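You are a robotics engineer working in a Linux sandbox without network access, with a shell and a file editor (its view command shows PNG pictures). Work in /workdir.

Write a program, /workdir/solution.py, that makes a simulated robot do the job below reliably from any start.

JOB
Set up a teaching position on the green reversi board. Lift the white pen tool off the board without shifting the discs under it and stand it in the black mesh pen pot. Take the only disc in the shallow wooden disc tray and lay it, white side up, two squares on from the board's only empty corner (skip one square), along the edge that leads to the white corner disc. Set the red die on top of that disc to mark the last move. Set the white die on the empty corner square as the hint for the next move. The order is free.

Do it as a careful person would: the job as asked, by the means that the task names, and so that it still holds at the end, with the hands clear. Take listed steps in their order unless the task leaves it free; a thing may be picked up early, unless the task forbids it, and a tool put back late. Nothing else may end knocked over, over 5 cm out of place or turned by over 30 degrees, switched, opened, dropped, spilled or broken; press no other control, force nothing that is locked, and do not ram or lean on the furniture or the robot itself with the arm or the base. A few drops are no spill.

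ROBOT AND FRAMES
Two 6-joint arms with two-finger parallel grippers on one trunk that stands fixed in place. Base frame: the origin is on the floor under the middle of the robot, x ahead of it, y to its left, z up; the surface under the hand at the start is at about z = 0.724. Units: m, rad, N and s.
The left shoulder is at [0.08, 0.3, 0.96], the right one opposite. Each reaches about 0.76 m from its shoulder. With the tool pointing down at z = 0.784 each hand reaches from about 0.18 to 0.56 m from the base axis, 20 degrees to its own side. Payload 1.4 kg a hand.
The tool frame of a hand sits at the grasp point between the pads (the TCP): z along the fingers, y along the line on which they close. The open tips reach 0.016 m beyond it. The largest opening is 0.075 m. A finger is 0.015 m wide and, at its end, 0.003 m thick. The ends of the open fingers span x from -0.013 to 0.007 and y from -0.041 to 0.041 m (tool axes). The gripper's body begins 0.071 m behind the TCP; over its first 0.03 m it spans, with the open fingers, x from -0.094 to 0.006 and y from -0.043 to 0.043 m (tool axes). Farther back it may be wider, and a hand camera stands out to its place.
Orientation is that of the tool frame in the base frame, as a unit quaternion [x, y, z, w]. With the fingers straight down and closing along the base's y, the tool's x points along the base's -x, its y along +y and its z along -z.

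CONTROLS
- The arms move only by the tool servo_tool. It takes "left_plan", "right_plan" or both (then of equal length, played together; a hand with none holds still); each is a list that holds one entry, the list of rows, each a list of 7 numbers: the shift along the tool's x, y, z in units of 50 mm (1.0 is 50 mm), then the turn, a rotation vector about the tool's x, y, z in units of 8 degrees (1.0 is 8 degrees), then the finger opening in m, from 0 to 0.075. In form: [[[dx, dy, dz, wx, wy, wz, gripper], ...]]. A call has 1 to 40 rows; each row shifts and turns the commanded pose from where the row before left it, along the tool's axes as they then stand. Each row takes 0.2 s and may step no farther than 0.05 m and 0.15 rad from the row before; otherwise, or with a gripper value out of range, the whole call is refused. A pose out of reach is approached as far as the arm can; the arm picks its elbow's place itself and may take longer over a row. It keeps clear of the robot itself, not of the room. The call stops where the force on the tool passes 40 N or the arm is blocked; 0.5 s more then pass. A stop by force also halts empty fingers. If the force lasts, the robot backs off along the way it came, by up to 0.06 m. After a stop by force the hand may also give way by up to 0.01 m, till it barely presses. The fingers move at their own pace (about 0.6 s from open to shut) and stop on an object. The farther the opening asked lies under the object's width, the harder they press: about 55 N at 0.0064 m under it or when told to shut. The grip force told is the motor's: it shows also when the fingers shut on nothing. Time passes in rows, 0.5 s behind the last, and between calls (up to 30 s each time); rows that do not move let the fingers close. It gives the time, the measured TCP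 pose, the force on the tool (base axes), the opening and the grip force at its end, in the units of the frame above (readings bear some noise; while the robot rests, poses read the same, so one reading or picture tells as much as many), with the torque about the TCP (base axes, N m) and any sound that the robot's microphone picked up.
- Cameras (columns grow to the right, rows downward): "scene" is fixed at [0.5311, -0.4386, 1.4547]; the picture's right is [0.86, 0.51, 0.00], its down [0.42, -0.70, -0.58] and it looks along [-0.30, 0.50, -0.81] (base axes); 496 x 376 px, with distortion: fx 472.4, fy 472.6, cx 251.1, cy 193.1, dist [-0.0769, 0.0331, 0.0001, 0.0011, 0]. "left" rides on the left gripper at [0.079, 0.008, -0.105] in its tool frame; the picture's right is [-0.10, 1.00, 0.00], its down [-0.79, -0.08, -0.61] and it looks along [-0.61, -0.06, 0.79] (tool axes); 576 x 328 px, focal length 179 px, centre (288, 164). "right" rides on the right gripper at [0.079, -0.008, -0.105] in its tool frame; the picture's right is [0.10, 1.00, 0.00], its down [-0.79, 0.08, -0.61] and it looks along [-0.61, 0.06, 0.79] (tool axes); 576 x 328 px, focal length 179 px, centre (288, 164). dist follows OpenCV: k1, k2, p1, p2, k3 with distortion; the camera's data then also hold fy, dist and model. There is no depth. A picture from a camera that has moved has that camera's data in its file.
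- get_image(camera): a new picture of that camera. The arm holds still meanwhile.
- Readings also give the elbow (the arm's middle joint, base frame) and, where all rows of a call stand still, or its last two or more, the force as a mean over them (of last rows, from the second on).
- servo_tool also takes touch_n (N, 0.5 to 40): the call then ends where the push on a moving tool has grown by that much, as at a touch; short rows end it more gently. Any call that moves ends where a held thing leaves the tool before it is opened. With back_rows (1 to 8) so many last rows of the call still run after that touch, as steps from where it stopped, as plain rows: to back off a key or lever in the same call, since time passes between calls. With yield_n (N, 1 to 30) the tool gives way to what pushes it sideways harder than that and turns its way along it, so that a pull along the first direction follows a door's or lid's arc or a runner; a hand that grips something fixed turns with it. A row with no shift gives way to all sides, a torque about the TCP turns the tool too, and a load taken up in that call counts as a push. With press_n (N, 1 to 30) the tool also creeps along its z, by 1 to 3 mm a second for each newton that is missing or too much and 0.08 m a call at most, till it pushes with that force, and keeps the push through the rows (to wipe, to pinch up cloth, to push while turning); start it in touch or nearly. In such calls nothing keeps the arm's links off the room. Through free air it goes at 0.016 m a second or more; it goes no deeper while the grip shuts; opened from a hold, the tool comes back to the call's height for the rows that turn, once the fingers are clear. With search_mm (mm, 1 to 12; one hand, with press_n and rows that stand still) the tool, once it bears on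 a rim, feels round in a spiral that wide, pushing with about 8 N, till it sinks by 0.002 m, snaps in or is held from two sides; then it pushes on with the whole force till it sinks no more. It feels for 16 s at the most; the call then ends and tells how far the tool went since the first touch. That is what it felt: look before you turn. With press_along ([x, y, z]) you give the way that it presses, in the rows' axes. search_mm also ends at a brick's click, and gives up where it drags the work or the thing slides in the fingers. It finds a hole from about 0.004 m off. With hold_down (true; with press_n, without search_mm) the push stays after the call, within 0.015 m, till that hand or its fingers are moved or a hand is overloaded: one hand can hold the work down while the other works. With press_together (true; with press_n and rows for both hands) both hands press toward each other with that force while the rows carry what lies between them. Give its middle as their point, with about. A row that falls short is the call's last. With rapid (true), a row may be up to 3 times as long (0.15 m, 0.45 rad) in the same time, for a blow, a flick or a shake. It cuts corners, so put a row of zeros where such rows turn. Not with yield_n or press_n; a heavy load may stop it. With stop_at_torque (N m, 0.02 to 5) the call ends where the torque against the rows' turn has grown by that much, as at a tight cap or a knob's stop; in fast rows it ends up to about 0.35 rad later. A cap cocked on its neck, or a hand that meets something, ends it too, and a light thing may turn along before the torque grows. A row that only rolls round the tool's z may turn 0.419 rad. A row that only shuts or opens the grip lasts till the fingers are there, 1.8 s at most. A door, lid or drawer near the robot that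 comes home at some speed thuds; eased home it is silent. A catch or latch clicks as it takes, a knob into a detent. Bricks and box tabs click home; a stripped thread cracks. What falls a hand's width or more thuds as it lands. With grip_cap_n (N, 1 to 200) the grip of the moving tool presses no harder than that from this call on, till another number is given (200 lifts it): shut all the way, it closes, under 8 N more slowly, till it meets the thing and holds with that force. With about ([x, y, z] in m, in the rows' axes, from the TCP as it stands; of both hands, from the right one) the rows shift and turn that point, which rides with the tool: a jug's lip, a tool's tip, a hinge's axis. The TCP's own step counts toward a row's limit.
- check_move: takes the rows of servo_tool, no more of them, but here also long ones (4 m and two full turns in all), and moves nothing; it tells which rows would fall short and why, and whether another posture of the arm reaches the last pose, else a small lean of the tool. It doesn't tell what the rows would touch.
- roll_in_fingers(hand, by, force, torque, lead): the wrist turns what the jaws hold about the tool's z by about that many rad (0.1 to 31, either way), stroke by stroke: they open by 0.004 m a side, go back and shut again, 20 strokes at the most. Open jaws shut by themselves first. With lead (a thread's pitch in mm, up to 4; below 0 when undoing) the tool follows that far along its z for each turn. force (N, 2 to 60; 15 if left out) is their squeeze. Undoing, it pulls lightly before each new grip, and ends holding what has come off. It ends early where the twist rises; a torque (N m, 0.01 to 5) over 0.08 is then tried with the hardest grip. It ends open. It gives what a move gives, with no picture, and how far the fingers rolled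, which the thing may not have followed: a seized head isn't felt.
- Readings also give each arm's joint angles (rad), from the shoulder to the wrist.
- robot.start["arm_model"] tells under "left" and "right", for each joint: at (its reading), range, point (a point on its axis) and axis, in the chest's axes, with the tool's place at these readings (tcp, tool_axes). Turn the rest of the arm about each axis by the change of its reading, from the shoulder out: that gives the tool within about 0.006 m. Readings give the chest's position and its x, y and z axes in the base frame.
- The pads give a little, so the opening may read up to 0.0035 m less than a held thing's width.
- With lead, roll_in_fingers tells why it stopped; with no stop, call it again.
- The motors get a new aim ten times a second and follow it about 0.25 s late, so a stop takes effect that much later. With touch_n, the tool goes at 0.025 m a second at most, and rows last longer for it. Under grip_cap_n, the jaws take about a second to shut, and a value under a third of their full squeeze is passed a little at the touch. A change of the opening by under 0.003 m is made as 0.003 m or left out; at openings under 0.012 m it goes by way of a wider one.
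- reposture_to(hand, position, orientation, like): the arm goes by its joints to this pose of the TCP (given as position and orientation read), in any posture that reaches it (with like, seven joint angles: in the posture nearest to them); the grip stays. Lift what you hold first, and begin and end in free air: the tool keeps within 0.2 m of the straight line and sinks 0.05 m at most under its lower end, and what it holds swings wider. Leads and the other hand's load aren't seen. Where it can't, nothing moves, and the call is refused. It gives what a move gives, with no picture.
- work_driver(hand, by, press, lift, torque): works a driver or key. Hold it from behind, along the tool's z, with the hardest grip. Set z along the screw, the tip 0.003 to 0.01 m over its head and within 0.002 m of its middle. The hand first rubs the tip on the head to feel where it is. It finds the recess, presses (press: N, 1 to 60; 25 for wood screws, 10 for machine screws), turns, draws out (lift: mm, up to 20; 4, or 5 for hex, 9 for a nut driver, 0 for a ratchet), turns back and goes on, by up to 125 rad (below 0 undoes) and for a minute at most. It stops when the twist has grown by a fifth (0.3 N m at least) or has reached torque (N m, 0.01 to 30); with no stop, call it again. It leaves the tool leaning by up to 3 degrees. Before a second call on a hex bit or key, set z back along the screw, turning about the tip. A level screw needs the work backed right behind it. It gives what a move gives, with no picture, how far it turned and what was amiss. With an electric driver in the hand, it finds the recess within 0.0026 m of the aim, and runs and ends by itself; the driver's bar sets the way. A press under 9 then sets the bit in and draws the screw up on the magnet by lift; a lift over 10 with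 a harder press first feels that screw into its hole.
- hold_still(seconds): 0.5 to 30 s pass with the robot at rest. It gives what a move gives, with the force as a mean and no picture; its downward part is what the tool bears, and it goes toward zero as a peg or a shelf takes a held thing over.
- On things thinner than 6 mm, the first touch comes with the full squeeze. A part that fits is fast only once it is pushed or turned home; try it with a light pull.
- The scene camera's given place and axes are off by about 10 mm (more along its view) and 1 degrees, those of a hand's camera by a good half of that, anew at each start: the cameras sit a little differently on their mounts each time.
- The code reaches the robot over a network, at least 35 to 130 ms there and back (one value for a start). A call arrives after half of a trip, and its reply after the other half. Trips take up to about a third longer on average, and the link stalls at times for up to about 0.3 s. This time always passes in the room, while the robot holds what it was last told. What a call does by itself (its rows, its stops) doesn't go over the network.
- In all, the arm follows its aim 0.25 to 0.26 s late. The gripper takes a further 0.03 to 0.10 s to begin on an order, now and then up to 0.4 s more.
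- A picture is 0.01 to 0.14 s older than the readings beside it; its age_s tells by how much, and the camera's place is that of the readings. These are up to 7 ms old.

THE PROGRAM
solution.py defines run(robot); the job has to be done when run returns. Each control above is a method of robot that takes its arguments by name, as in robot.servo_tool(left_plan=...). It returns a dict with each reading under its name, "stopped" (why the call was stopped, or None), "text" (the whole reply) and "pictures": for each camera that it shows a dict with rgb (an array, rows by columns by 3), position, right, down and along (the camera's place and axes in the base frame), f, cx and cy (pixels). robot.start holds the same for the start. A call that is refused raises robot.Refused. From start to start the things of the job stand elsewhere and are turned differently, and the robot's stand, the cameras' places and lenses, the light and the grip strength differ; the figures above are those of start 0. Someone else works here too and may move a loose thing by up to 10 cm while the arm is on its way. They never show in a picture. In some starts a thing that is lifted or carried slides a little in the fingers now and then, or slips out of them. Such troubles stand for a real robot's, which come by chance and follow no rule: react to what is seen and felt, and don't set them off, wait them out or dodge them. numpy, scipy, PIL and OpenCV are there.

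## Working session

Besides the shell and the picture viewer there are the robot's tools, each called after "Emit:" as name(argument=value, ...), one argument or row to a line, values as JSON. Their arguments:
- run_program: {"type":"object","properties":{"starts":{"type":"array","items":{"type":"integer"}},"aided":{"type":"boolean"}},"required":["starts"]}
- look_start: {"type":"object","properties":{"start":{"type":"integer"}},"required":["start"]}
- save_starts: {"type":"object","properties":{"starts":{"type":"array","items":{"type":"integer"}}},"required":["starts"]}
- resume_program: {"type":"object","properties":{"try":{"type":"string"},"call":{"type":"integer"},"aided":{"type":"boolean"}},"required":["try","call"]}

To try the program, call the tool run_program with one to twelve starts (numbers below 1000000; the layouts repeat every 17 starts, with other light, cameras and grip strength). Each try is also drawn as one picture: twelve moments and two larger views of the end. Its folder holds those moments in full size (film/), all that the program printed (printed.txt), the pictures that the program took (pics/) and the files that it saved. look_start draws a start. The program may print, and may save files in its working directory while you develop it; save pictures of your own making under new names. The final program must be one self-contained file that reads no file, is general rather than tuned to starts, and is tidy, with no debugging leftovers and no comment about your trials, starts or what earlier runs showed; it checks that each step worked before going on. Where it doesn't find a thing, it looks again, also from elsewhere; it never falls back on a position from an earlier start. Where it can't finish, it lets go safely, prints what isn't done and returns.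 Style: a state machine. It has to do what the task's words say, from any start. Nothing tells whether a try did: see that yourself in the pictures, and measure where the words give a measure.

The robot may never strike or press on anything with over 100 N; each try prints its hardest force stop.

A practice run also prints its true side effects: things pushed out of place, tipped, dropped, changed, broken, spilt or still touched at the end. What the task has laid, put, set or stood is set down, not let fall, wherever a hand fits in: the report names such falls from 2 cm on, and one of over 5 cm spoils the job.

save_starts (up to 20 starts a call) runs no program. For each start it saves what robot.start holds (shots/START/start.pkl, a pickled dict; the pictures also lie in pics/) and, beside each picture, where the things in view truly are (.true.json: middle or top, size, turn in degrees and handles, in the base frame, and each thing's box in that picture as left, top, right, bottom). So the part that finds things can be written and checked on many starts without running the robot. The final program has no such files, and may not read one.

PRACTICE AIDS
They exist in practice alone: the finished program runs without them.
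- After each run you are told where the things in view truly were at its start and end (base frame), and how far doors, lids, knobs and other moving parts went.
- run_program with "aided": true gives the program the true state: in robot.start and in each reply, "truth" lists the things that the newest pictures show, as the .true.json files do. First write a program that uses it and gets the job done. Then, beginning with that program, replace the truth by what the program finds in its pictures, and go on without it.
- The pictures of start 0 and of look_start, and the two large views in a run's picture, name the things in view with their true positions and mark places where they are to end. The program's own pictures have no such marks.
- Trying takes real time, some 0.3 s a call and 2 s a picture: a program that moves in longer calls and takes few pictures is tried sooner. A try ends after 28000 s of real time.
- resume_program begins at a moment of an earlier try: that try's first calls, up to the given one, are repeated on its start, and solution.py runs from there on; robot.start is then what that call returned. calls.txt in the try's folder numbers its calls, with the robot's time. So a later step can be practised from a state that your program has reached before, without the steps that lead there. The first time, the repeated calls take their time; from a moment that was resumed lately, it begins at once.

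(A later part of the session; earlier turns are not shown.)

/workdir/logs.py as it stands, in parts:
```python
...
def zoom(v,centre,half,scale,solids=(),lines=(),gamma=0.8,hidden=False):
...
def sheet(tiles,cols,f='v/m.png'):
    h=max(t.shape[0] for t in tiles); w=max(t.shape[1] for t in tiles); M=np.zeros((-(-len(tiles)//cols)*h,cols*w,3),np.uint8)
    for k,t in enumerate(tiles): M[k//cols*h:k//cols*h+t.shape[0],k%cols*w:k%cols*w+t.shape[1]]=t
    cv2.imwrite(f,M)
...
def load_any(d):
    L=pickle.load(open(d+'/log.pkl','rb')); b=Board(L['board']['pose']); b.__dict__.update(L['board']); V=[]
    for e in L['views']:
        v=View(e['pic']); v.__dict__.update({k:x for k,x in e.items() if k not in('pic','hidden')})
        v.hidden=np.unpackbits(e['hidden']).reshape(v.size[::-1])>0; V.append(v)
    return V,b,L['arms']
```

Emit:
run_program(
  starts=[1018,1019,1020,1021,1022,1023,1024,1025],
  aided=true,
)

```text
start 1018: the program ran to its end; ended at 481 s after 253 calls; force stops 0; side effects: none; picture: runs/025_start1018/film.png
truly, at the start (base frame, m): pen tool middle [0.419, -0.161, 0.76], turned -90.0 degrees; pen pot top [0.48, 0.34, 0.728], turned -90.0 degrees; reversi disc middle [0.39, 0.2, 0.733], turned -90.0 degrees; board square a six top [0.457, 0.007, 0.748], turned -90.0 degrees; dice middle [0.533, 0.113, 0.732], turned 38.0 degrees; dice middle [0.502, 0.247, 0.732], turned 142.0 degrees; board square a eight top [0.373, 0.007, 0.748], turned -90.0 degrees; pencil middle [0.497, 0.34, 0.801], turned -90.0 degrees; pen pot middle [0.48, 0.34, 0.773], turned -90.0 degrees; reversi disc middle [0.372, -0.079, 0.751], turned 78.0 degrees; reversi disc middle [0.371, -0.118, 0.751], turned -171.0 degrees; reversi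 disc middle [0.415, -0.033, 0.751], turned 179.0 degrees; reversi disc middle [0.413, -0.077, 0.751], turned -70.0 degrees; reversi disc middle [0.414, -0.12, 0.751], turned 41.0 degrees; reversi disc middle [0.374, -0.16, 0.751], turned -60.0 degrees; reversi disc middle [0.457, -0.076, 0.751], turned 142.0 degrees
truly, at the end (base frame, m): pen tool middle [0.479, 0.347, 0.788], turned 11.0 degrees; pen pot top [0.48, 0.34, 0.728], turned -90.0 degrees; reversi disc middle [0.457, 0.006, 0.751], turned -146.0 degrees; board square a six top [0.457, 0.007, 0.748], turned -90.0 degrees; dice middle [0.452, 0.009, 0.762], turned -35.0 degrees; dice middle [0.374, 0.005, 0.756], turned 138.0 degrees; board square a eight top [0.373, 0.007, 0.748], turned -90.0 degrees; reversi disc middle [0.375, -0.289, 0.751], turned 88.0 degrees; reversi disc middle [0.416, -0.29, 0.751], turned -77.0 degrees; reversi disc middle [0.373, -0.244, 0.751], turned 51.0 degrees; pencil middle [0.496, 0.338, 0.801], turned -89.0 degrees; reversi disc middle [0.415, -0.247, 0.751], turned 14.0 degrees; pen pot middle [0.48, 0.34, 0.773], turned -90.0 degrees; reversi disc middle [0.371, -0.203, 0.751], turned -23.0 degrees; reversi disc middle [0.46, -0.287, 0.751], turned -114.0 degrees; reversi disc middle [0.457, -0.245, 0.751], turned -97.0 degrees
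stash red die [622.8 109.1 721.9] gaps 54 6
Trouble: something is in the left hand's way.
stash white die [461.  210.9 721.9] gaps 18 153
The position is set up.

discs 30 largest shift 1.0 mm

start 1019: the program ran to its end; ended at 511 s after 272 calls; force stops 0; side effects: none; picture: runs/025_start1019/film.png
truly, at the start (base frame, m): pen tool middle [0.419, -0.261, 0.76], turned -90.0 degrees; pen pot top [0.48, 0.24, 0.728], turned -90.0 degrees; reversi disc middle [0.39, 0.1, 0.733], turned -90.0 degrees; board square a six top [0.457, -0.093, 0.748], turned -90.0 degrees; dice middle [0.554, 0.083, 0.732], turned -1.0 degrees; dice middle [0.513, -0.014, 0.732], turned 160.0 degrees; board square a eight top [0.373, -0.093, 0.748], turned -90.0 degrees; reversi disc middle [0.371, -0.218, 0.751], turned -171.0 degrees; reversi disc middle [0.372, -0.179, 0.751], turned 78.0 degrees; reversi disc middle [0.414, -0.22, 0.751], turned 41.0 degrees; reversi disc middle [0.413, -0.176, 0.751], turned -70.0 degrees; reversi disc middle [0.374, -0.26, 0.751], turned -60.0 degrees; reversi disc middle [0.415, -0.259, 0.751], turned 115.0 degrees; reversi disc middle [0.415, -0.133, 0.751], turned 179.0 degrees; reversi disc middle [0.457, -0.176, 0.751], turned 142.0 degrees; reversi disc middle [0.461, -0.218, 0.751], turned -144.0 degrees
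truly, at the end (base frame, m): pen tool middle [0.475, 0.239, 0.785], turned 36.0 degrees; pen pot top [0.48, 0.24, 0.728], turned -90.0 degrees; reversi disc middle [0.459, -0.093, 0.751], turned -43.0 degrees; board square a six top [0.457, -0.093, 0.748], turned -90.0 degrees; dice middle [0.46, -0.094, 0.762], turned -45.0 degrees; dice middle [0.373, -0.092, 0.756], turned 68.0 degrees; board square a eight top [0.373, -0.093, 0.748], turned -90.0 degrees; reversi disc middle [0.375, -0.389, 0.751], turned 88.0 degrees; reversi disc middle [0.374, -0.344, 0.751], turned 51.0 degrees; reversi disc middle [0.371, -0.303, 0.751], turned -23.0 degrees; reversi disc middle [0.416, -0.389, 0.751], turned -77.0 degrees; reversi disc middle [0.415, -0.347, 0.751], turned 14.0 degrees; reversi disc middle [0.374, -0.26, 0.751], turned -60.0 degrees; reversi disc middle [0.417, -0.301, 0.751], turned -134.0 degrees; reversi disc middle [0.371, -0.218, 0.751], turned -171.0 degrees; reversi disc middle [0.415, -0.259, 0.751], turned 115.0 degrees
truly, parts that move: tablet power key slides from 0 (shut) to 1 (open) mm: -0 at the start, -0 to -0 on the way, -0 at the end
stash red die [621.2  -6.3 719.3] gaps 48 13
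Trouble: something is in the left hand's way.
Trouble: something is in the right hand's way.
stash white die [401.5 -39.5 719.3] gaps 15 258
The position is set up.

discs 29 largest shift 1.0 mm

start 1020: the program ran to its end; ended at 523 s after 272 calls; force stops 0; side effects: none; picture: runs/025_start1020/film.png
truly, at the start (base frame, m): pen tool middle [0.369, -0.161, 0.76], turned -90.0 degrees; pen pot top [0.43, 0.34, 0.728], turned -90.0 degrees; reversi disc middle [0.34, 0.2, 0.733], turned -90.0 degrees; board square a six top [0.407, 0.007, 0.748], turned -90.0 degrees; dice middle [0.487, 0.119, 0.732], turned -64.0 degrees; dice middle [0.426, 0.247, 0.732], turned -36.0 degrees; board square a eight top [0.323, 0.007, 0.748], turned -90.0 degrees; reversi disc middle [0.322, -0.079, 0.751], turned 78.0 degrees; reversi disc middle [0.321, -0.118, 0.751], turned -171.0 degrees; reversi disc middle [0.365, -0.033, 0.751], turned 179.0 degrees; reversi disc middle [0.363, -0.077, 0.751], turned -70.0 degrees; reversi disc middle [0.364, -0.12, 0.751], turned 41.0 degrees; reversi disc middle [0.324, -0.16, 0.751], turned -60.0 degrees; reversi disc middle [0.407, -0.076, 0.751], turned 142.0 degrees; reversi disc middle [0.365, -0.159, 0.751], turned 115.0 degrees; reversi disc middle [0.411, -0.118, 0.751], turned -144.0 degrees
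truly, at the end (base frame, m): pen tool middle [0.424, 0.34, 0.785], turned -35.0 degrees; pen pot top [0.43, 0.34, 0.728], turned -90.0 degrees; reversi disc middle [0.407, 0.007, 0.751], turned -149.0 degrees; board square a six top [0.407, 0.007, 0.748], turned -90.0 degrees; dice middle [0.405, 0.006, 0.762], turned -38.0 degrees; dice middle [0.324, 0.01, 0.756], turned 163.0 degrees; board square a eight top [0.323, 0.007, 0.748], turned -90.0 degrees; reversi disc middle [0.325, -0.289, 0.751], turned 88.0 degrees; pencil middle [0.446, 0.343, 0.801], turned -93.0 degrees; reversi disc middle [0.366, -0.29, 0.751], turned -77.0 degrees; pen pot middle [0.43, 0.34, 0.773], turned -90.0 degrees; reversi disc middle [0.323, -0.244, 0.751], turned 51.0 degrees; reversi disc middle [0.365, -0.247, 0.751], turned 14.0 degrees; reversi disc middle [0.41, -0.287, 0.751], turned -114.0 degrees; reversi disc middle [0.321, -0.203, 0.751], turned -23.0 degrees; reversi disc middle [0.407, -0.245, 0.751], turned -97.0 degrees
stash red die [574.2 141.6 712.6] gaps 49 6
Trouble: something is in the left hand's way.
Trouble: something is in the left hand's way.
stash white die [317.4 297.1 712.6] gaps 15 272
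Trouble: the board isn't where it was.
The position is set up.

discs 34 largest shift 0.0 mm

start 1021: the program ran to its end; ended at 539 s after 274 calls; force stops 0; side effects: none; picture: runs/025_start1021/film.png
truly, at the start (base frame, m): pen tool middle [0.419, -0.211, 0.76], turned -90.0 degrees; pen pot top [0.48, 0.29, 0.728], turned -90.0 degrees; reversi disc middle [0.39, 0.15, 0.733], turned -90.0 degrees; board square a six top [0.457, -0.043, 0.748], turned -90.0 degrees; dice middle [0.541, 0.059, 0.732], turned -10.0 degrees; dice middle [0.558, 0.12, 0.732], turned -113.0 degrees; board square a eight top [0.373, -0.043, 0.748], turned -90.0 degrees; reversi disc middle [0.372, -0.129, 0.751], turned 78.0 degrees; reversi disc middle [0.415, -0.083, 0.751], turned 179.0 degrees; reversi disc middle [0.371, -0.168, 0.751], turned -171.0 degrees; reversi disc middle [0.413, -0.127, 0.751], turned -70.0 degrees; reversi disc middle [0.414, -0.17, 0.751], turned 41.0 degrees; reversi disc middle [0.374, -0.21, 0.751], turned -60.0 degrees; reversi disc middle [0.457, -0.126, 0.751], turned 142.0 degrees; reversi disc middle [0.415, -0.209, 0.751], turned 115.0 degrees; reversi disc middle [0.461, -0.168, 0.751], turned -144.0 degrees
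truly, at the end (base frame, m): pen tool middle [0.479, 0.296, 0.788], turned 12.0 degrees; pen pot top [0.48, 0.29, 0.728], turned -90.0 degrees; reversi disc middle [0.458, -0.041, 0.751], turned -37.0 degrees; board square a six top [0.457, -0.043, 0.748], turned -90.0 degrees; dice middle [0.458, -0.043, 0.762], turned -40.0 degrees; dice middle [0.372, -0.041, 0.756], turned 163.0 degrees; board square a eight top [0.373, -0.043, 0.748], turned -90.0 degrees; reversi disc middle [0.375, -0.339, 0.751], turned 88.0 degrees; reversi disc middle [0.373, -0.294, 0.751], turned 51.0 degrees; reversi disc middle [0.416, -0.34, 0.751], turned -77.0 degrees; reversi disc middle [0.371, -0.253, 0.751], turned -23.0 degrees; reversi disc middle [0.415, -0.297, 0.751], turned 14.0 degrees; pencil middle [0.496, 0.287, 0.801], turned -86.0 degrees; reversi disc middle [0.46, -0.337, 0.751], turned -114.0 degrees; reversi disc middle [0.417, -0.251, 0.751], turned -134.0 degrees; reversi disc middle [0.374, -0.211, 0.751], turned -60.0 degrees
stash red die [643.1  59.2 723. ] gaps 48 13
Trouble: something is in the left hand's way.
Trouble: something is in the left hand's way.
Trouble: something is in the left hand's way.
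stash white die [606.2 105.8 723. ] gaps 56 15
The position is set up.

discs 30 largest shift 1.0 mm

start 1022: the program ran to its end; ended at 508 s after 262 calls; force stops 0; side effects: hand gel tipped; pot pencil was pushed out of place; hand gel was pushed out of place; picture: runs/025_start1022/film.png
truly, at the start (base frame, m): pen tool middle [0.369, -0.211, 0.76], turned -90.0 degrees; pen pot top [0.43, 0.29, 0.728], turned -90.0 degrees; reversi disc middle [0.34, 0.15, 0.733], turned -90.0 degrees; board square a six top [0.407, -0.043, 0.748], turned -90.0 degrees; dice middle [0.47, 0.198, 0.732], turned 134.0 degrees; dice middle [0.428, 0.15, 0.732], turned 129.0 degrees; board square a eight top [0.323, -0.043, 0.748], turned -90.0 degrees; pencil middle [0.447, 0.29, 0.801], turned -90.0 degrees; pen pot middle [0.43, 0.29, 0.773], turned -90.0 degrees; disc tray middle [0.34, 0.15, 0.733], turned -90.0 degrees; hand gel cap middle [0.558, 0.17, 0.805], turned -70.0 degrees; reversi disc middle [0.322, -0.129, 0.751], turned 78.0 degrees; reversi disc middle [0.365, -0.083, 0.751], turned 179.0 degrees; hand gel bottle middle [0.558, 0.17, 0.764], turned -70.0 degrees; reversi disc middle [0.363, -0.127, 0.751], turned -70.0 degrees; reversi disc middle [0.321, -0.168, 0.751], turned -171.0 degrees
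truly, at the end (base frame, m): pen tool middle [0.424, 0.291, 0.785], turned 33.0 degrees; pen pot top [0.428, 0.291, 0.728], turned -89.0 degrees; reversi disc middle [0.408, -0.043, 0.751], turned -155.0 degrees; board square a six top [0.407, -0.043, 0.748], turned -90.0 degrees; dice middle [0.409, -0.043, 0.762], turned -45.0 degrees; dice middle [0.323, -0.043, 0.756], turned 56.0 degrees; board square a eight top [0.323, -0.043, 0.748], turned -90.0 degrees; reversi disc middle [0.325, -0.339, 0.751], turned 88.0 degrees; reversi disc middle [0.366, -0.34, 0.751], turned -77.0 degrees; reversi disc middle [0.323, -0.294, 0.751], turned 51.0 degrees; pencil middle [0.42, 0.271, 0.804], turned -135.0 degrees; reversi disc middle [0.365, -0.297, 0.751], turned 14.0 degrees; reversi disc middle [0.321, -0.253, 0.751], turned -23.0 degrees; reversi disc middle [0.41, -0.337, 0.751], turned -114.0 degrees; reversi disc middle [0.407, -0.295, 0.751], turned -97.0 degrees; reversi disc middle [0.367, -0.251, 0.751], turned -134.0 degrees
stash red die [581.  214.3 714.9] gaps 30 13
Trouble: the red die isn't where it was.
Trouble: the board isn't where it was.
stash white die [397.3  68.1 714.9] gaps 19 159
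The position is set up.

discs 33 largest shift 0.0 mm

start 1023: the program ran to its end; ended at 376 s after 205 calls; force stops 0; side effects: none; picture: runs/025_start1023/film.png
truly, at the start (base frame, m): pen tool middle [0.469, -0.211, 0.76], turned -90.0 degrees; pen pot top [0.53, 0.29, 0.728], turned -90.0 degrees; reversi disc middle [0.44, 0.15, 0.733], turned -90.0 degrees; board square a six top [0.507, -0.043, 0.748], turned -90.0 degrees; dice middle [0.597, 0.194, 0.732], turned -26.0 degrees; dice middle [0.538, 0.146, 0.732], turned 115.0 degrees; board square a eight top [0.423, -0.043, 0.748], turned -90.0 degrees; disc tray middle [0.44, 0.15, 0.733], turned -90.0 degrees; reversi disc middle [0.425, -0.339, 0.751], turned 88.0 degrees; reversi disc middle [0.424, -0.294, 0.751], turned 51.0 degrees; reversi disc middle [0.466, -0.339, 0.751], turned -77.0 degrees; reversi disc middle [0.421, -0.253, 0.751], turned -23.0 degrees; reversi disc middle [0.465, -0.297, 0.751], turned 14.0 degrees; pencil middle [0.547, 0.29, 0.801], turned -90.0 degrees; reversi disc middle [0.51, -0.337, 0.751], turned -114.0 degrees; pen pot middle [0.53, 0.29, 0.773], turned -90.0 degrees
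truly, at the end (base frame, m): pen tool middle [0.524, 0.29, 0.785], turned 34.0 degrees; pen pot top [0.53, 0.29, 0.728], turned -90.0 degrees; reversi disc middle [0.51, -0.041, 0.751], turned -44.0 degrees; board square a six top [0.507, -0.043, 0.748], turned -90.0 degrees; dice middle [0.507, -0.037, 0.762], turned -42.0 degrees; dice middle [0.422, -0.044, 0.756], turned 47.0 degrees; board square a eight top [0.423, -0.043, 0.748], turned -90.0 degrees; reversi disc middle [0.425, -0.338, 0.751], turned 88.0 degrees; reversi disc middle [0.423, -0.294, 0.751], turned 51.0 degrees; reversi disc middle [0.421, -0.253, 0.751], turned -23.0 degrees; reversi disc middle [0.466, -0.339, 0.751], turned -77.0 degrees; reversi disc middle [0.465, -0.297, 0.751], turned 14.0 degrees; reversi disc middle [0.424, -0.21, 0.751], turned -60.0 degrees; reversi disc middle [0.467, -0.251, 0.751], turned -134.0 degrees; reversi disc middle [0.51, -0.337, 0.751], turned -114.0 degrees; reversi disc middle [0.507, -0.295, 0.751], turned -97.0 degrees
stash white die [514.8 146.3 734.8] gaps 15 157
The position is set up.

discs 26 largest shift 1.0 mm

start 1024: the program ran to its end; ended at 588 s after 290 calls; force stops 0; side effects: none; picture: runs/025_start1024/film.png
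truly, at the start (base frame, m): pen tool middle [0.469, -0.161, 0.76], turned -90.0 degrees; reversi disc middle [0.44, 0.2, 0.733], turned -90.0 degrees; board square a six top [0.507, 0.007, 0.748], turned -90.0 degrees; dice middle [0.566, 0.094, 0.732], turned -126.0 degrees; dice middle [0.551, 0.148, 0.732], turned 61.0 degrees; board square a eight top [0.423, 0.007, 0.748], turned -90.0 degrees; reversi disc middle [0.425, -0.289, 0.751], turned 88.0 degrees; reversi disc middle [0.466, -0.289, 0.751], turned -77.0 degrees; reversi disc middle [0.51, -0.287, 0.751], turned -114.0 degrees; reversi disc middle [0.424, -0.244, 0.751], turned 51.0 degrees; reversi disc middle [0.465, -0.247, 0.751], turned 14.0 degrees; reversi disc middle [0.55, -0.288, 0.751], turned -151.0 degrees; reversi disc middle [0.507, -0.245, 0.751], turned -97.0 degrees; disc tray middle [0.44, 0.2, 0.733], turned -90.0 degrees; reversi disc middle [0.421, -0.203, 0.751], turned -23.0 degrees; reversi disc middle [0.588, -0.287, 0.751], turned 135.0 degrees
truly, at the end (base frame, m): pen tool middle [0.527, 0.337, 0.785], turned 50.0 degrees; pen pot top [0.53, 0.34, 0.728], turned -90.0 degrees; reversi disc middle [0.506, 0.008, 0.751], turned 176.0 degrees; board square a six top [0.507, 0.007, 0.748], turned -90.0 degrees; dice middle [0.507, 0.007, 0.762], turned -124.0 degrees; dice middle [0.422, 0.006, 0.756], turned 110.0 degrees; board square a eight top [0.423, 0.007, 0.748], turned -90.0 degrees; reversi disc middle [0.425, -0.289, 0.751], turned 88.0 degrees; reversi disc middle [0.424, -0.244, 0.751], turned 51.0 degrees; reversi disc middle [0.466, -0.289, 0.751], turned -77.0 degrees; reversi disc middle [0.421, -0.203, 0.751], turned -23.0 degrees; reversi disc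 middle [0.465, -0.247, 0.751], turned 14.0 degrees; pencil middle [0.546, 0.333, 0.801], turned -89.0 degrees; reversi disc middle [0.51, -0.287, 0.751], turned -114.0 degrees; pen pot middle [0.53, 0.34, 0.773], turned -90.0 degrees; reversi disc middle [0.424, -0.16, 0.751], turned -60.0 degrees
truly, parts that move: tablet power key slides from 0 (shut) to 1 (open) mm: -0 at the start, -0 to -0 on the way, -0 at the end
stash red die [658.1  97.9 740.7] gaps 63 9
Trouble: something is in the left hand's way.
Trouble: something is in the left hand's way.
Trouble: something is in the left hand's way.
stash white die [574.4  50.7 740.7] gaps 16 105
The position is set up.

discs 29 largest shift 1.0 mm

start 1025: the program ran to its end; ended at 471 s after 268 calls; force stops 0; side effects: none; picture: runs/025_start1025/film.png
truly, at the start (base frame, m): pen tool middle [0.469, -0.211, 0.76], turned -90.0 degrees; pen pot top [0.53, 0.29, 0.728], turned -90.0 degrees; reversi disc middle [0.44, 0.15, 0.733], turned -90.0 degrees; board square a six top [0.507, -0.043, 0.748], turned -90.0 degrees; dice middle [0.421, 0.031, 0.732], turned -73.0 degrees; dice middle [0.521, 0.155, 0.732], turned 110.0 degrees; board square a eight top [0.423, -0.043, 0.748], turned -90.0 degrees; reversi disc middle [0.422, -0.129, 0.751], turned 78.0 degrees; disc tray middle [0.44, 0.15, 0.733], turned -90.0 degrees; reversi disc middle [0.421, -0.168, 0.751], turned -171.0 degrees; reversi disc middle [0.465, -0.083, 0.751], turned 179.0 degrees; reversi disc middle [0.463, -0.127, 0.751], turned -70.0 degrees; reversi disc middle [0.464, -0.17, 0.751], turned 41.0 degrees; reversi disc middle [0.424, -0.21, 0.751], turned -60.0 degrees; reversi disc middle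 [0.507, -0.126, 0.751], turned 142.0 degrees; pencil middle [0.547, 0.29, 0.801], turned -90.0 degrees
truly, at the end (base frame, m): pen tool middle [0.527, 0.288, 0.785], turned 48.0 degrees; pen pot top [0.53, 0.29, 0.728], turned -90.0 degrees; reversi disc middle [0.507, -0.043, 0.751], turned -150.0 degrees; board square a six top [0.507, -0.043, 0.748], turned -90.0 degrees; dice middle [0.507, -0.044, 0.762], turned -62.0 degrees; dice middle [0.424, -0.042, 0.756], turned 105.0 degrees; board square a eight top [0.423, -0.043, 0.748], turned -90.0 degrees; reversi disc middle [0.425, -0.339, 0.751], turned 88.0 degrees; reversi disc middle [0.423, -0.294, 0.751], turned 51.0 degrees; reversi disc middle [0.421, -0.253, 0.751], turned -23.0 degrees; reversi disc middle [0.466, -0.34, 0.751], turned -77.0 degrees; reversi disc middle [0.465, -0.297, 0.751], turned 14.0 degrees; reversi disc middle [0.424, -0.21, 0.751], turned -60.0 degrees; reversi disc middle [0.467, -0.251, 0.751], turned -134.0 degrees; reversi disc middle [0.51, -0.337, 0.751], turned -114.0 degrees; reversi disc middle [0.507, -0.295, 0.751], turned -97.0 degrees
stash red die [437.2   6.  714.9] gaps 18 215
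stash white die [490.1 104.  714.9] gaps 18 170
The position is set up.

discs 25 largest shift 0.0 mm
```

```bash
cd /workdir; for s in 1018 1019 1020 1021 1024; do echo "--- $s"; grep -n -B4 "^Trouble" runs/025_start$s/trace.txt | grep -v "look\|^--" | cut -c1-170; grep "^==" runs/025_start$s/trace.txt | awk '{printf "%s:%s ",$2,$NF}'; echo; done
```

```text
--- 1018
98-   [88] t195 left 3 rows to [617.4 109.5 760.6] err [1.8 0.3 1.9] F [-4.7  2.7  1.8] open 15.4
100-   [91] t198 left 2 rows to [621.3 107.7 758. ] err [ 5.5 -1.2  9.2] F [-4.8  1.1  3.5] open 15.4
101:Trouble: something is in the left hand's way.
find_board:0 calibrate:3 survey:26 approach:37 pick:43 place:50 survey:60 approach:71 pick:77 place:84 recover:91 place:100 survey:110 approach:118 pick:123 place:129 survey:138 approach:146 pick:151 place:157 survey:167 approach:175 pick:180 place:188 survey:197 approach:205 pick:211 hand_over:217 insert:229 survey:244 finish:252 
--- 1019
96-== place red die cpu 27 call 86
97-   [87] t191 left 9 rows to [613.8  -0.1 776.6] err [-3.6  1.9 -2.2] F [-8.5  5.2  0.8] open 15.3
99-   [90] t194 left 3 rows to [623.  -10.1 774.2] err [ 7.9 -4.6 18.9] F [-3.9  2.7  4.2] open 15.3
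100:Trouble: something is in the left hand's way.
138-   [123] fit red die q 0.90 moved [ 0.5  1.5 -2.8]
139-== pick red die cpu 34 call 123
140-   [125] t263 right 2 rows to [616.5  -6.5 767.1] err [ 2.3 -0.8 11.2] F [-7.8 -5.5  3.4] open 32.3
141:Trouble: something is in the right hand's way.
find_board:0 calibrate:3 survey:26 approach:37 pick:45 place:53 survey:63 approach:74 pick:80 place:86 recover:90 place:98 survey:108 approach:117 pick:123 recover:125 survey:127 approach:135 pick:140 place:146 survey:156 approach:164 pick:169 place:176 survey:185 approach:193 pick:199 hand_over:205 insert:218 survey:233 approach:241 pick:246 place:253 survey:263 finish:271 
--- 1020
91-== place red die cpu 32 call 80
92-   [81] t187 left 17 rows to [572.1 139.  778.3] err [ 3.4 -2.1  6.2] F [0.  0.3 1.9] open 15.4
94-   [84] t190 left 3 rows to [569.5 134.1 767.8] err [ 1.6 -5.  18.2] F [-5.   0.7  8.6] open 15.4
95:Trouble: something is in the left hand's way.
107-   [93] t209 right 11 rows to [ 265.6 -384.1  975.5] err [2.5 1.2 2.6] F [3.1 0.1 1.1] open 74.9
108-   [94] t213 left 18 rows to [566.7 147.1 771.5] err [-1.6  3.2 -0.3] F [-5.7  3.2  2. ] open 15.4
110-   [97] t216 left 3 rows to [580.3 135.5 767.4] err [13.  -5.8 17.5] F [-0.8  1.2  6.4] open 15.4
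111:Trouble: something is in the left hand's way.
189-   [165] t339 left 29 rows to [317.6 303.4 772.4] err [1.1 0.4 0.5] F [ 1.1 -0.6  2. ] open 15.4
191-   [167] t340 left 3 rows to [314.6 303.2 748.8] err [-1.8 -0.2 -1.1] F [-0.3 -1.   0.8] open 15.4
193:Trouble: the board isn't where it was.
find_board:0 calibrate:3 survey:24 approach:35 pick:41 place:47 survey:57 approach:68 pick:74 place:80 recover:84 place:92 recover:97 place:105 survey:115 approach:123 pick:128 place:134 survey:145 approach:153 pick:158 place:164 recover:168 place:176 survey:187 approach:195 pick:200 place:206 survey:215 approach:223 pick:229 hand_over:235 insert:248 survey:263 finish:271 
--- 1021
98-== place red die cpu 32 call 88
99-   [89] t202 left 11 rows to [640.   59.6 788. ] err [-0.1 -2.8  4.9] F [-7.   2.2  2. ] open 21.3
101-   [92] t205 left 3 rows to [647.7  52.1 781.4] err [ 9.3 -7.1 21. ] F [-1.5  0.2  5. ] open 21.3
102:Trouble: something is in the left hand's way.
114-   [101] t226 right 11 rows to [ 266.  -385.3  986. ] err [ 3.3 -0.3  2.9] F [ 3.6 -0.9  2. ] open 46.4
115-   [102] t232 left 23 rows to [642.7  61.8 787.5] err [ 2.4 -0.7  4.5] F [-4.5  2.5  1.4] open 21.3
117-   [105] t235 left 3 rows to [646.8  54.8 775. ] err [ 8.1 -4.7 15. ] F [-0.2 -1.2  5. ] open 21.3
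118:Trouble: something is in the left hand's way.
130-   [114] t256 right 11 rows to [ 265.1 -385.9  984.9] err [ 2.3 -0.5  1.6] F [3.5 0.9 0.6] open 46.4
131-   [115] t262 left 22 rows to [645.2  65.  786.9] err [ 3.9 -0.7  4.1] F [-3.   1.1  1.9] open 21.3
133-   [118] t265 left 3 rows to [649.5  57.9 779.2] err [10.  -4.  19.3] F [-3.8  2.1  5.4] open 21.3
134:Trouble: something is in the left hand's way.
find_board:0 calibrate:3 survey:28 approach:39 pick:44 place:51 survey:64 approach:75 pick:81 place:88 recover:92 place:100 recover:105 place:113 recover:118 put_back:118 survey:126 approach:134 pick:139 place:146 survey:155 approach:163 pick:168 place:175 survey:187 approach:195 pick:200 place:207 survey:216 approach:224 pick:230 hand_over:237 insert:250 survey:265 finish:273 
--- 1024
98-   [87] t199 left 3 rows to [653.4  98.2 781.1] err [1.2 0.4 0.8] F [-7.3  3.   2.6] open 15.2
100-   [89] t200 left 2 rows to [655.1  97.7 776.2] err [ 2.5 -0.3  5.6] F [-0.5 -0.7  1.8] open 15.2
101-   [91] t203 left 2 rows to [657.4  96.7 775.2] err [ 5.1 -1.   9.9] F [-6.7  0.5  5.7] open 15.2
102:Trouble: something is in the left hand's way.
114-   [100] t223 right 11 rows to [ 264.1 -384.3 1004.5] err [1.6 0.9 3.7] F [ 2.4 -0.2  0.2] open 74.9
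115-   [101] t229 left 22 rows to [653.  102.1 803. ] err [-0.3  1.4 -0.1] F [ 1.8 -0.1  0.1] open 15.2
117-   [104] t232 left 3 rows to [659.2  96.4 794.9] err [ 6.8 -1.1 14.4] F [-2.3  0.5  3.9] open 15.2
118:Trouble: something is in the left hand's way.
155-   [136] fit red die q 0.88 moved [ 0.1 -0.1 -4.5]
156-== pick red die cpu 62 call 136
157-   [138] t312 left 2 rows to [657.4  94.1 789.1] err [ 5.1 -1.7 11.9] F [ 1.3 -1.5  3.7] open 32.3
158:Trouble: something is in the left hand's way.
find_board:0 calibrate:3 survey:28 approach:39 pick:45 place:51 survey:61 approach:72 pick:78 place:84 recover:91 place:99 recover:104 place:113 survey:123 approach:131 pick:136 recover:138 survey:140 approach:148 pick:153 place:160 survey:169 approach:177 pick:188 place:195 survey:204 approach:212 pick:218 hand_over:224 insert:236 survey:251 approach:259 pick:265 place:271 survey:281 finish:289 
```

```bash
cd /workdir; awk '/^stash red/{p=1} /^stash white/{p=0} p' runs/025_start1022/trace.txt | cut -c1-230 | grep -v "look scene"; cat runs/025_start1022/printed.txt | tail -8
```

```text
stash red die [581.  214.3 714.9] gaps 30 13
== approach red die cpu 12 call 72
   [73] t167 right 17 rows to [ 262.5 -379.7  976.3] err [-0.9  4.2  1.4] F [-2.1  0.5 -2.2] open 75.0
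   [74] t172 left 20 rows to [456.5 196.  775.5] err [ 0.3 -1.9  1.4] F [0.7 0.6 2.3] open 46.2
   [76] look left fit False true in tool [-9.4 23.2 74.1] tilt 0
   [76] fit red die q 0.00 moved [-21.  -34.8  58.7]
Trouble: the red die isn't where it was.
== recover red die cpu 20 call 76
   [77] t175 left 5 rows to [456.1 196.6 824.1] err [-0.5  0.6 -0.8] F [ 0.6  0.5 -2.6] open 32.2
== survey red die cpu 20 call 77
   [78] t180 left 18 rows to [263.1 385.4 976.7] err [0.2 0.2 1.8] F [ 1.  -1.1 -2. ] open 32.2
   [80] t183 left 7 rows to [392.1 318.7 951.3] err [ 1.6  0.1 -4.1] F [-0.3  0.2 -0.3] open 32.2
   [81] look left fit True
   [82] t186 left 8 rows to [445.3 159.4 956.7] err [-0.9  0.7  1.7] F [-5.1  2.9 -2.4] open 32.2
   [83] look left fit True
   [84] t189 left 10 rows to [290.3 104.8 957. ] err [-0.1 -1.5  2.5] F [ 2.7 -3.1  0.8] open 32.2
   [85] look left fit True
   [85] recognise 4 tray e[0.6 0.8 0. ] pot e[2.1 0.  0. ] bottle [552.1 170.8 714.9] red die e[0.4 0.5 0. ] pen e[-3.1  0.3  0.3] disc e[ 0.2 -0.7  0. ] white die e[ 0.9 -0.1  0. ] end 0.00 off [0.4, 96.2, 221.3]
== approach red die cpu 23 call 85
   [86] t198 left 19 rows to [485.7 237.2 770.6] err [-1.5  2.3 -3.6] F [-3.1 -0.2  1.9] open 32.2
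   [88] look left fit False true in tool [23.8 -1.8 42.3] tilt 0
   [88] fit red die q 0.87 moved [0.6 1.4 5.3]
   [89] t201 left 2 rows to [487.4 238.5 758.7] err [-1.1 -0.8  0.7] F [-4.5  1.6  0.4] open 32.2
   [90] look left fit False true in tool [18.3 -0.4 31.8] tilt 0
   [90] fit red die q 0.86 moved [-0.4  0.8  5.1]
== pick red die cpu 25 call 90
   [91] t202 left 2 rows to [489.4 239.  746. ] err [ 0.9 -1.1  0.8] F [-3.3  1.7  2. ] open 32.2
   [92] t204 left 1 rows to [490.6 239.8 738.5] err [2.2 0.2 0.4] F [-0.7  0.   2.2] open 32.2
   [93] t205 left 1 rows to [488.7 240.1 734.3] err [0.3 0.5 0.3] F [-1.5  0.6  2.1] open 32.2
   [96] t210 left 6 rows to [484.8 240.4 768.2] err [-3.5 -0.1 -5.5] F [ 1.9 -0.8 -3.4] open 21.2
== place red die cpu 25 call 96
   [97] t218 left 36 rows to [578.2 218.  779.1] err [-0.2 -1.7  4.6] F [-2.9 -0.6  1.9] open 21.2
   [98] look left fit False true in tool [ 3.5  0.6 10.7] tilt 1 held [ 1.5  0.  13. ]
   [99] t220 left 3 rows to [578.  221.7 750. ] err [-0.5  1.  -2.1] F [-1.6 -0.9  1. ] open 21.2
   [100] look left fit False true in tool [ 3.   0.7 11.1] tilt 0 held [ 1.5  0.  13. ]
Trouble: the board isn't where it was.
== recover red die cpu 26 call 100
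   [101] t226 left 23 rows to [ 266.2  384.8 1015.3] err [ 3.  -0.7  0.4] F [ 0.  -0.2 -2.4] open 21.2
   [103] t231 right 17 rows to [300.4  31.7 954.5] err [-1.  -1.2 -0.4] F [-2.9 -5.5 -2.1] open 75.0
   [104] look right fit True true in tool [ 3.7  0.9 12.1] tilt 18 held [ 1.5  0.  13. ]
   [105] t234 right 9 rows to [ 365.8 -165.2  954.1] err [ 1.6  4.1 -0.6] F [3.3 1.9 1.1] open 75.0
   [106] look right fit True true in tool [ 3.2  0.9 11.3] tilt 18 held [ 1.5  0.  13. ]
   [107] t237 right 7 rows to [ 448.1 -300.1  953.9] err [-3.1 -0.7 -1.3] F [-6.2 -0.6 -1.9] open 75.0
   [108] look right fit True true in tool [ 3.4  0.8 11.3] tilt 18 held [ 1.5  0.  13. ]
   [108] recognise 4 tray e[-0.7  0.3  0. ] pot e[ 0.1 -0.6  0. ] bottle [551.3 170.5 714.9] red die ? pen e[-3.   0.4  0.3] disc e[ 0.3 -0.2  0. ] white die e[0.9 0.4 0. ] end 0.00 off [0.9, 221.8]
== place red die cpu 27 call 108
   [109] t241 right 11 rows to [ 263.  -387.9  978.4] err [ 0.3 -2.7  3.6] F [ 2.2 -0.6  1.5] open 75.0
   [110] t246 left 21 rows to [579.8 227.8 775.4] err [0.7 3.7 0.8] F [0.  0.3 1.8] open 21.2
   [111] look left fit False true in tool [ 3.1 -0.1 11.3] tilt 0 held [ 1.5  0.  13. ]
   [112] t248 left 3 rows to [579.3 218.5 750.6] err [ 0.5 -2.4 -1.6] F [-5.1 -0.3  2.7] open 21.2
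   [113] look left fit False true in tool [ 3.4  0.5 11.4] tilt 0 held [ 1.5  0.  13. ]
   [114] t250 left 1 rows to [577.3 218.8 739.7] err [-1.  -0.1 -2.5] F [-5.7  0.2  1.2] open 21.2
   [115] t251 left 1 rows to [577.6 219.  737.2] err [-0.7 -0.1  0.1] F [-6.  -0.6  2.4] open 21.2
   [116] t252 left 1 rows to [580.1 220.3 735.5] err [ 1.5 -0.5  2. ] F [-0.3  0.   1.5] open 21.2
   [117] t253 left 1 rows to [579.8 221.8 734.4] err [1.3 1.1 0.4] F [0.8 0.4 2. ] open 21.2
   [119] t256 left 5 rows to [578.6 222.3 769.3] err [-1.2 -0.5 -4.4] F [ 2.2  0.2 -2.8] open 28.4
== survey red die cpu 28 call 119
   [120] t262 left 24 rows to [264.7 385.5 979.2] err [1.7 0.2 4.3] F [2.1 0.4 1.1] open 28.4
   [122] t265 left 7 rows to [389.2 318.5 952.7] err [-1.1 -0.  -2.6] F [-1.  -0.4 -1. ] open 28.4
   [123] look left fit True
   [124] t268 left 8 rows to [446.1 158.8 955.1] err [-0.3 -0.6 -0.1] F [-5.2  2.2 -2.3] open 28.4
   [125] look left fit True
   [126] t271 left 10 rows to [291.7 105.2 956.4] err [ 1.5 -0.8  2.1] F [ 2.7 -1.3  1.3] open 28.4
   [127] look left fit True
   [127] recognise 4 tray e[0.9 1.1 0. ] pot e[ 2.7 -0.1  0. ] bottle [552.1 170.9 714.9] red die e[ 1.7 -0.1 -0. ] pen e[-2.9  0.   0.3] disc e[ 0.2 -0.7  0. ] white die e[ 0.9 -0.2  0. ] end 0.00 off [0.4, 316.9, 221.3]
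stash red die [581.  214.3 714.9] gaps 30 13
Trouble: the red die isn't where it was.
Trouble: the board isn't where it was.
stash white die [397.3  68.1 714.9] gaps 19 159
The position is set up.

discs 33 largest shift 0.0 mm
```

```bash
cd /workdir; awk '/^stash white/{p=1} p' runs/025_start1022/trace.txt | cut -c1-230 | grep -v "look scene" | head -90; cat > an62.py <<'EOF'
from logs import *
V,b,A=load_any('runs/025_start1022')
t=[]
for v in V:
    if v.camera=='scene' and v.call>100: t.append(zoom(v,np.array([0.5,0.2,0.76]),90,2))
sheet(t,4)
for v in V:
    if 'gel' in v.fresh: print(v.call,v.raw['gel']['centre'],end='; ')
EOF
python3 an62.py
```

```text
stash white die [397.3  68.1 714.9] gaps 19 159
== approach white die cpu 30 call 127
   [128] t278 left 14 rows to [414.4 147.7 774.1] err [-1.4  1.1 -1. ] F [-2.6  1.7  1.2] open 28.4
   [130] look left fit False true in tool [12.6 -0.5 50.3] tilt 0
   [130] fit white die q 0.96 moved [1.5 0.  5.8]
   [131] t281 left 2 rows to [416.9 149.3 758.4] err [-1.3 -0.5 -0.2] F [-3.2  1.2  1. ] open 32.2
   [132] look left fit False true in tool [ 9.9 -0.1 34.6] tilt 0
   [132] fit white die q 0.91 moved [-0.9  1.1 -7.4]
== pick white die cpu 32 call 132
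   [133] t283 left 2 rows to [417.8 150.2 746.5] err [ 0.7 -0.2  0.7] F [-1.2 -0.3  2.1] open 32.2
   [134] t284 left 1 rows to [417.5 149.9 738.7] err [ 0.9 -0.3  0.1] F [-1.5  0.3  1.2] open 32.2
   [135] t285 left 1 rows to [415.8 150.6 734.4] err [-0.8  0.4 -0.2] F [ 0.  -0.7  1.2] open 32.2
   [138] t290 left 6 rows to [418.2 150.7 774.8] err [2.  0.3 0.7] F [-0.2  0.1 -1.1] open 15.4
== place white die cpu 32 call 138
   [139] t293 left 8 rows to [393.   69.1 776.3] err [-0.9 -2.2  1.9] F [-0.5  0.4  1.5] open 15.4
   [140] look left fit True true in tool [ 0.5 -0.2 11.1] tilt 0 held [-1.1  0.  12.1]
   [141] t295 left 3 rows to [391.2  70.3 748.4] err [-0.7  1.5 -3.6] F [-0.9  1.4  1.3] open 15.4
   [142] look left fit True true in tool [ 1.1  0.5 11.3] tilt 1 held [-1.1  0.  12.1]
   [143] t296 left 1 rows to [391.4  70.7 740.9] err [-0.8  1.3 -1.1] F [-0.8  1.   1. ] open 15.4
   [144] t298 left 1 rows to [395.   68.4 739.3] err [ 2.2 -1.8  2.5] F [ 0.9 -1.   2.8] open 15.4
   [145] t299 left 1 rows to [392.   69.1 733.9] err [-0.3  0.1  0.5] F [-2.2  1.   2.7] open 15.4
   [147] t302 left 5 rows to [389.6  69.5 771. ] err [-2.1 -0.4 -2.1] F [ 0.5 -0.6 -2.2] open 28.4
== survey white die cpu 32 call 147
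   [148] t306 left 16 rows to [264.3 386.5 973.3] err [ 0.9  2.  -1.7] F [-2.7 -0.7 -2.1] open 28.4
   [150] t309 left 7 rows to [390.4 316.2 957.5] err [-0.  -2.   2.2] F [-3.5  0.6 -1.1] open 28.4
   [151] look left fit True
   [152] t312 left 8 rows to [447.1 161.  955.5] err [0.6 1.5 0.3] F [-5.6  2.4 -1.8] open 28.4
   [153] look left fit True
   [154] t315 left 10 rows to [289.7 103.8 955.7] err [-0.7 -2.1  1.4] F [ 3.  -2.1  1.3] open 28.4
   [155] look left fit True
   [155] recognise 4 tray e[0.8 0.7 0. ] pot e[2.  0.3 0. ] bottle [552.1 170.7 714.9] red die e[1.8 0.1 0. ] pen e[-3.1  0.1  0.3] disc e[ 0.3 -0.7  0. ] white die e[ 1.  -0.7  0. ] end 0.00 off [0.5, 316.9, 138.8]
== approach white die cpu 34 call 155
   [156] t321 left 9 rows to [394.1  70.  774.3] err [ 0.7  3.8 -0.2] F [-4.3  3.6  1. ] open 28.4
   [158] look left fit True true in tool [ 5.  -1.3 51. ] tilt 0
   [158] fit white die q 0.90 moved [-0.4 -0.5 -5.5]
   [159] t324 left 2 rows to [397.1  69.3 758.7] err [ 1.  -0.8  0.6] F [ 0.1 -0.1  1.5] open 32.4
   [160] look left fit True true in tool [ 5.7 -0.9 35.2] tilt 0
   [160] fit white die q 0.83 moved [ 0.7  0.6 -0.4]
== pick white die cpu 36 call 160
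   [161] t325 left 2 rows to [395.6  67.9 744.9] err [ 0.2 -0.6 -0.1] F [-0.9  0.8  1.4] open 32.4
   [162] t326 left 1 rows to [393.3  69.3 736.3] err [-1.9  0.7 -1.8] F [-1.2 -0.6  1.5] open 32.4
   [163] t328 left 1 rows to [395.1  68.  733.6] err [-0.3 -0.1 -0.5] F [ 0.4 -0.3  1.1] open 32.4
   [166] t333 left 6 rows to [393.9  67.8 772.6] err [-0.7 -0.1 -0.8] F [ 2.  -0.2 -2.3] open 15.4
== place white die cpu 36 call 166
   [167] t335 left 6 rows to [314.1 -38.7 800.8] err [-0.5  1.1  3.4] F [-1.1  3.3  1.3] open 15.4
   [168] look left fit True true in tool [ 1.  -0.7  9.5] tilt 1 held [ 0.4  0.  10.6]
   [169] t337 left 3 rows to [313.7 -42.4 775. ] err [ 1.1 -0.8 -1. ] F [-1.7  1.2  2.2] open 15.4
   [170] look left fit True true in tool [ 0.8  0.5 10.1] tilt 1 held [ 0.4  0.  10.6]
   [171] t338 left 1 rows to [313.1 -41.2 765.2] err [-0.3 -0.5 -0.3] F [-0.2 -0.8  2.2] open 15.4
   [172] t339 left 1 rows to [311.5 -39.1 758.8] err [-1.7  1.9 -1.9] F [-1.6  1.7  0.8] open 15.4
   [173] t341 left 1 rows to [313.3 -40.4 757.7] err [0.1 0.2 0.8] F [-2.   2.5  1.4] open 15.4
   [175] t344 left 5 rows to [314.5 -41.8 794. ] err [ 0.1  1.1 -2.8] F [-0.8 -0.4 -2.4] open 28.4
== survey white die cpu 36 call 175
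   [176] t349 left 18 rows to [264.2 386.2 976.2] err [ 1.4 -0.1  0.9] F [-1.7 -0.6 -0.5] open 28.4
   [178] t352 left 7 rows to [389.  317.7 955.5] err [-1.4 -0.5  0.4] F [-4.7  1.  -1.6] open 28.4
   [179] look left fit True
   [180] t354 left 8 rows to [447.7 161.5 956.6] err [1.2 2.2 1.5] F [-6.   2.2 -1.8] open 28.4
   [181] look left fit True
   [182] t358 left 10 rows to [291.6 105.3 955.7] err [ 1.2 -0.6  1.4] F [ 2.7 -2.2 -0.5] open 28.4
   [183] look left fit True
   [183] recognise 4 tray e[0.7 0.7 0. ] pot e[ 2.3 -0.2  0. ] bottle [552.  170.9 714.9] red die e[1.6 0.2 0. ] pen e[-3.1  0.4  0.3] disc e[ 0.3 -0.7  0. ] white die e[ 0.3 -0.2  0. ] end 0.00 off [0.5, 316.9, 0.4]
== approach pen cpu 38 call 183
   [184] t363 left 12 rows to [260.  383.3 972.2] err [-3.5 -0.8 -2.8] F [-1.6 -0.7 -0.6] open 28.4
   [185] t367 right 15 rows to [ 358.  -222.1  803. ] err [ 0.9  1.1 -2.2] F [-3.7 -1.   0.5] open 75.0
   [187] look right fit True true in tool [-8.  -2.1 53. ] tilt 0
   [187] fit pen q 0.95 moved [-0.  -0.3 -0.5]
   [188] t372 right 2 rows to [ 358.1 -219.8  790.5] err [1.6 2.3 1.8] F [0.  0.1 1.4] open 27.0
   [189] look right fit True true in tool [-8.8 -1.  40.2] tilt 0
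   [189] fit pen q 0.95 moved [-0.  -0.   0.1]
== pick pen cpu 38 call 189
   [190] t373 right 2 rows to [ 355.8 -220.2  774.1] err [-0.6  1.8 -1.6] F [-0.7 -1.4  1.7] open 27.0
   [191] t374 right 1 rows to [ 356.3 -221.4  770.5] err [0.  0.1 1.9] F [-0.1 -0.5  1.9] open 27.0
   [192] t376 right 1 rows to [ 356.7 -221.2  765. ] err [0.3 0.7 0.3] F [ 0.  -0.2  1.4] open 27.0
   [195] t381 right 6 rows to [ 356.9 -221.9  806.4] err [ 0.8 -0.5  2.1] F [-3.5 -0.4 -1.2] open 12.0
== hand_over pen cpu 38 call 195
   [196] t387 right 18 rows to [342.4 -32.8 842.7] err [ 0.4 -1.2 -2.3] F [-2.3 -1.3  2.9] open 12.0
   [197] t388 right 1 rows to [338.4 -28.7 843.6] err [-1.2  1.3 -1. ] F [ 4.2  0.8 -4.5] open 12.0
   [198] t389 right 1 rows to [338.8 -28.  846.9] err [-0.4  1.   2.1] F [ 0.7 -0.7  0.2] open 12.0
   [200] t396 left 16 rows to [334.9  29.8 962. ] err [ 0.2 -0.  -3. ] F [-2.5  2.7 -0.8] open 42.4
   [201] t397 left 3 rows to [333.7  19.1 944.8] err [-0.  -0.4  3.6] F [0.1 0.4 1.7] open 42.4
   [202] t399 left 3 rows to [334.2  13.2 921.7] err [ 0.6  0.5 -0.5] F [0.4 0.6 1.5] open 42.4
   [203] t400 left 1 rows to [332.6  10.1 911.7] err [-1.   0.8 -1.3] F [-0.5  1.4  2.2] open 42.4
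   [204] t402 left 1 rows to [334.8   7.5 909.4] err [ 1.1 -0.   1.2] F [0.  0.4 0.6] open 42.4
   [208] t409 right 6 rows to [339.1 -84.9 862. ] err [-1.1  0.4 -2.5] F [ 0.8  0.8 -2.2] open 41.8
== insert pen cpu 39 call 208
   [209] t415 right 22 rows to [ 261.8 -384.7  973.7] err [-1.   0.6 -1.1] F [-2.4  1.2 -1.2] open 41.8
   [210] t418 left 12 rows to [393.7 296.4 969.5] err [ 0.   0.3 -1.6] F [ 0.1 -0.3 -0.7] open 10.6
   [212] look left fit True true in tool [16.8  0.1 55.3] tilt 89 held [20.9  0.  54.7]
   [212] fit pot q 0.94 moved [ 1.3 -1.2  0. ]
   [213] t420 left 2 rows to [395.5 297.3 953.8] err [-1.1  0.1  2. ] F [ 0.  -0.5  1.9] open 10.6
32 [0.558, 0.17, 0.805]; 34 [0.558, 0.17, 0.805]; 43 [0.558, 0.17, 0.805]; 45 [0.558, 0.17, 0.805]; 65 [0.558, 0.17, 0.805]; 67 [0.558, 0.17, 0.805]; 76 [0.558, 0.17, 0.805]; 81 [0.558, 0.17, 0.805]; 83 [0.558, 0.17, 0.805]; 88 [0.558, 0.17, 0.805]; 90 [0.558, 0.17, 0.805]; 98 [0.558, 0.17, 0.805]; 100 [0.558, 0.17, 0.805]; 111 [0.558, 0.17, 0.805]; 113 [0.558, 0.17, 0.805]; 123 [0.558, 0.17, 0.805]; 125 [0.558, 0.17, 0.805]; 130 [0.558, 0.17, 0.805]; 132 [0.558, 0.17, 0.805]; 140 [0.558, 0.17, 0.805]; 142 [0.558, 0.17, 0.805]; 151 [0.558, 0.17, 0.805]; 153 [0.558, 0.17, 0.805]; 158 [0.558, 0.17, 0.805]; 160 [0.558, 0.17, 0.805]; 179 [0.558, 0.17, 0.805]; 181 [0.558, 0.17, 0.805]; 211 [0.558, 0.17, 0.805]; 212 [0.558, 0.17, 0.805]; 227 [0.558, 0.17, 0.805]; 229 [0.558, 0.17, 0.805]; 234 [0.558, 0.17, 0.805]; 236 [0.558, 0.17, 0.805]; 245 [0.419, 0.021, 0.742]; 247 [0.419, 0.021, 0.742]; 259 [0.419, 0.021, 0.742]; 261 [0.419, 0.021, 0.742]; 
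```

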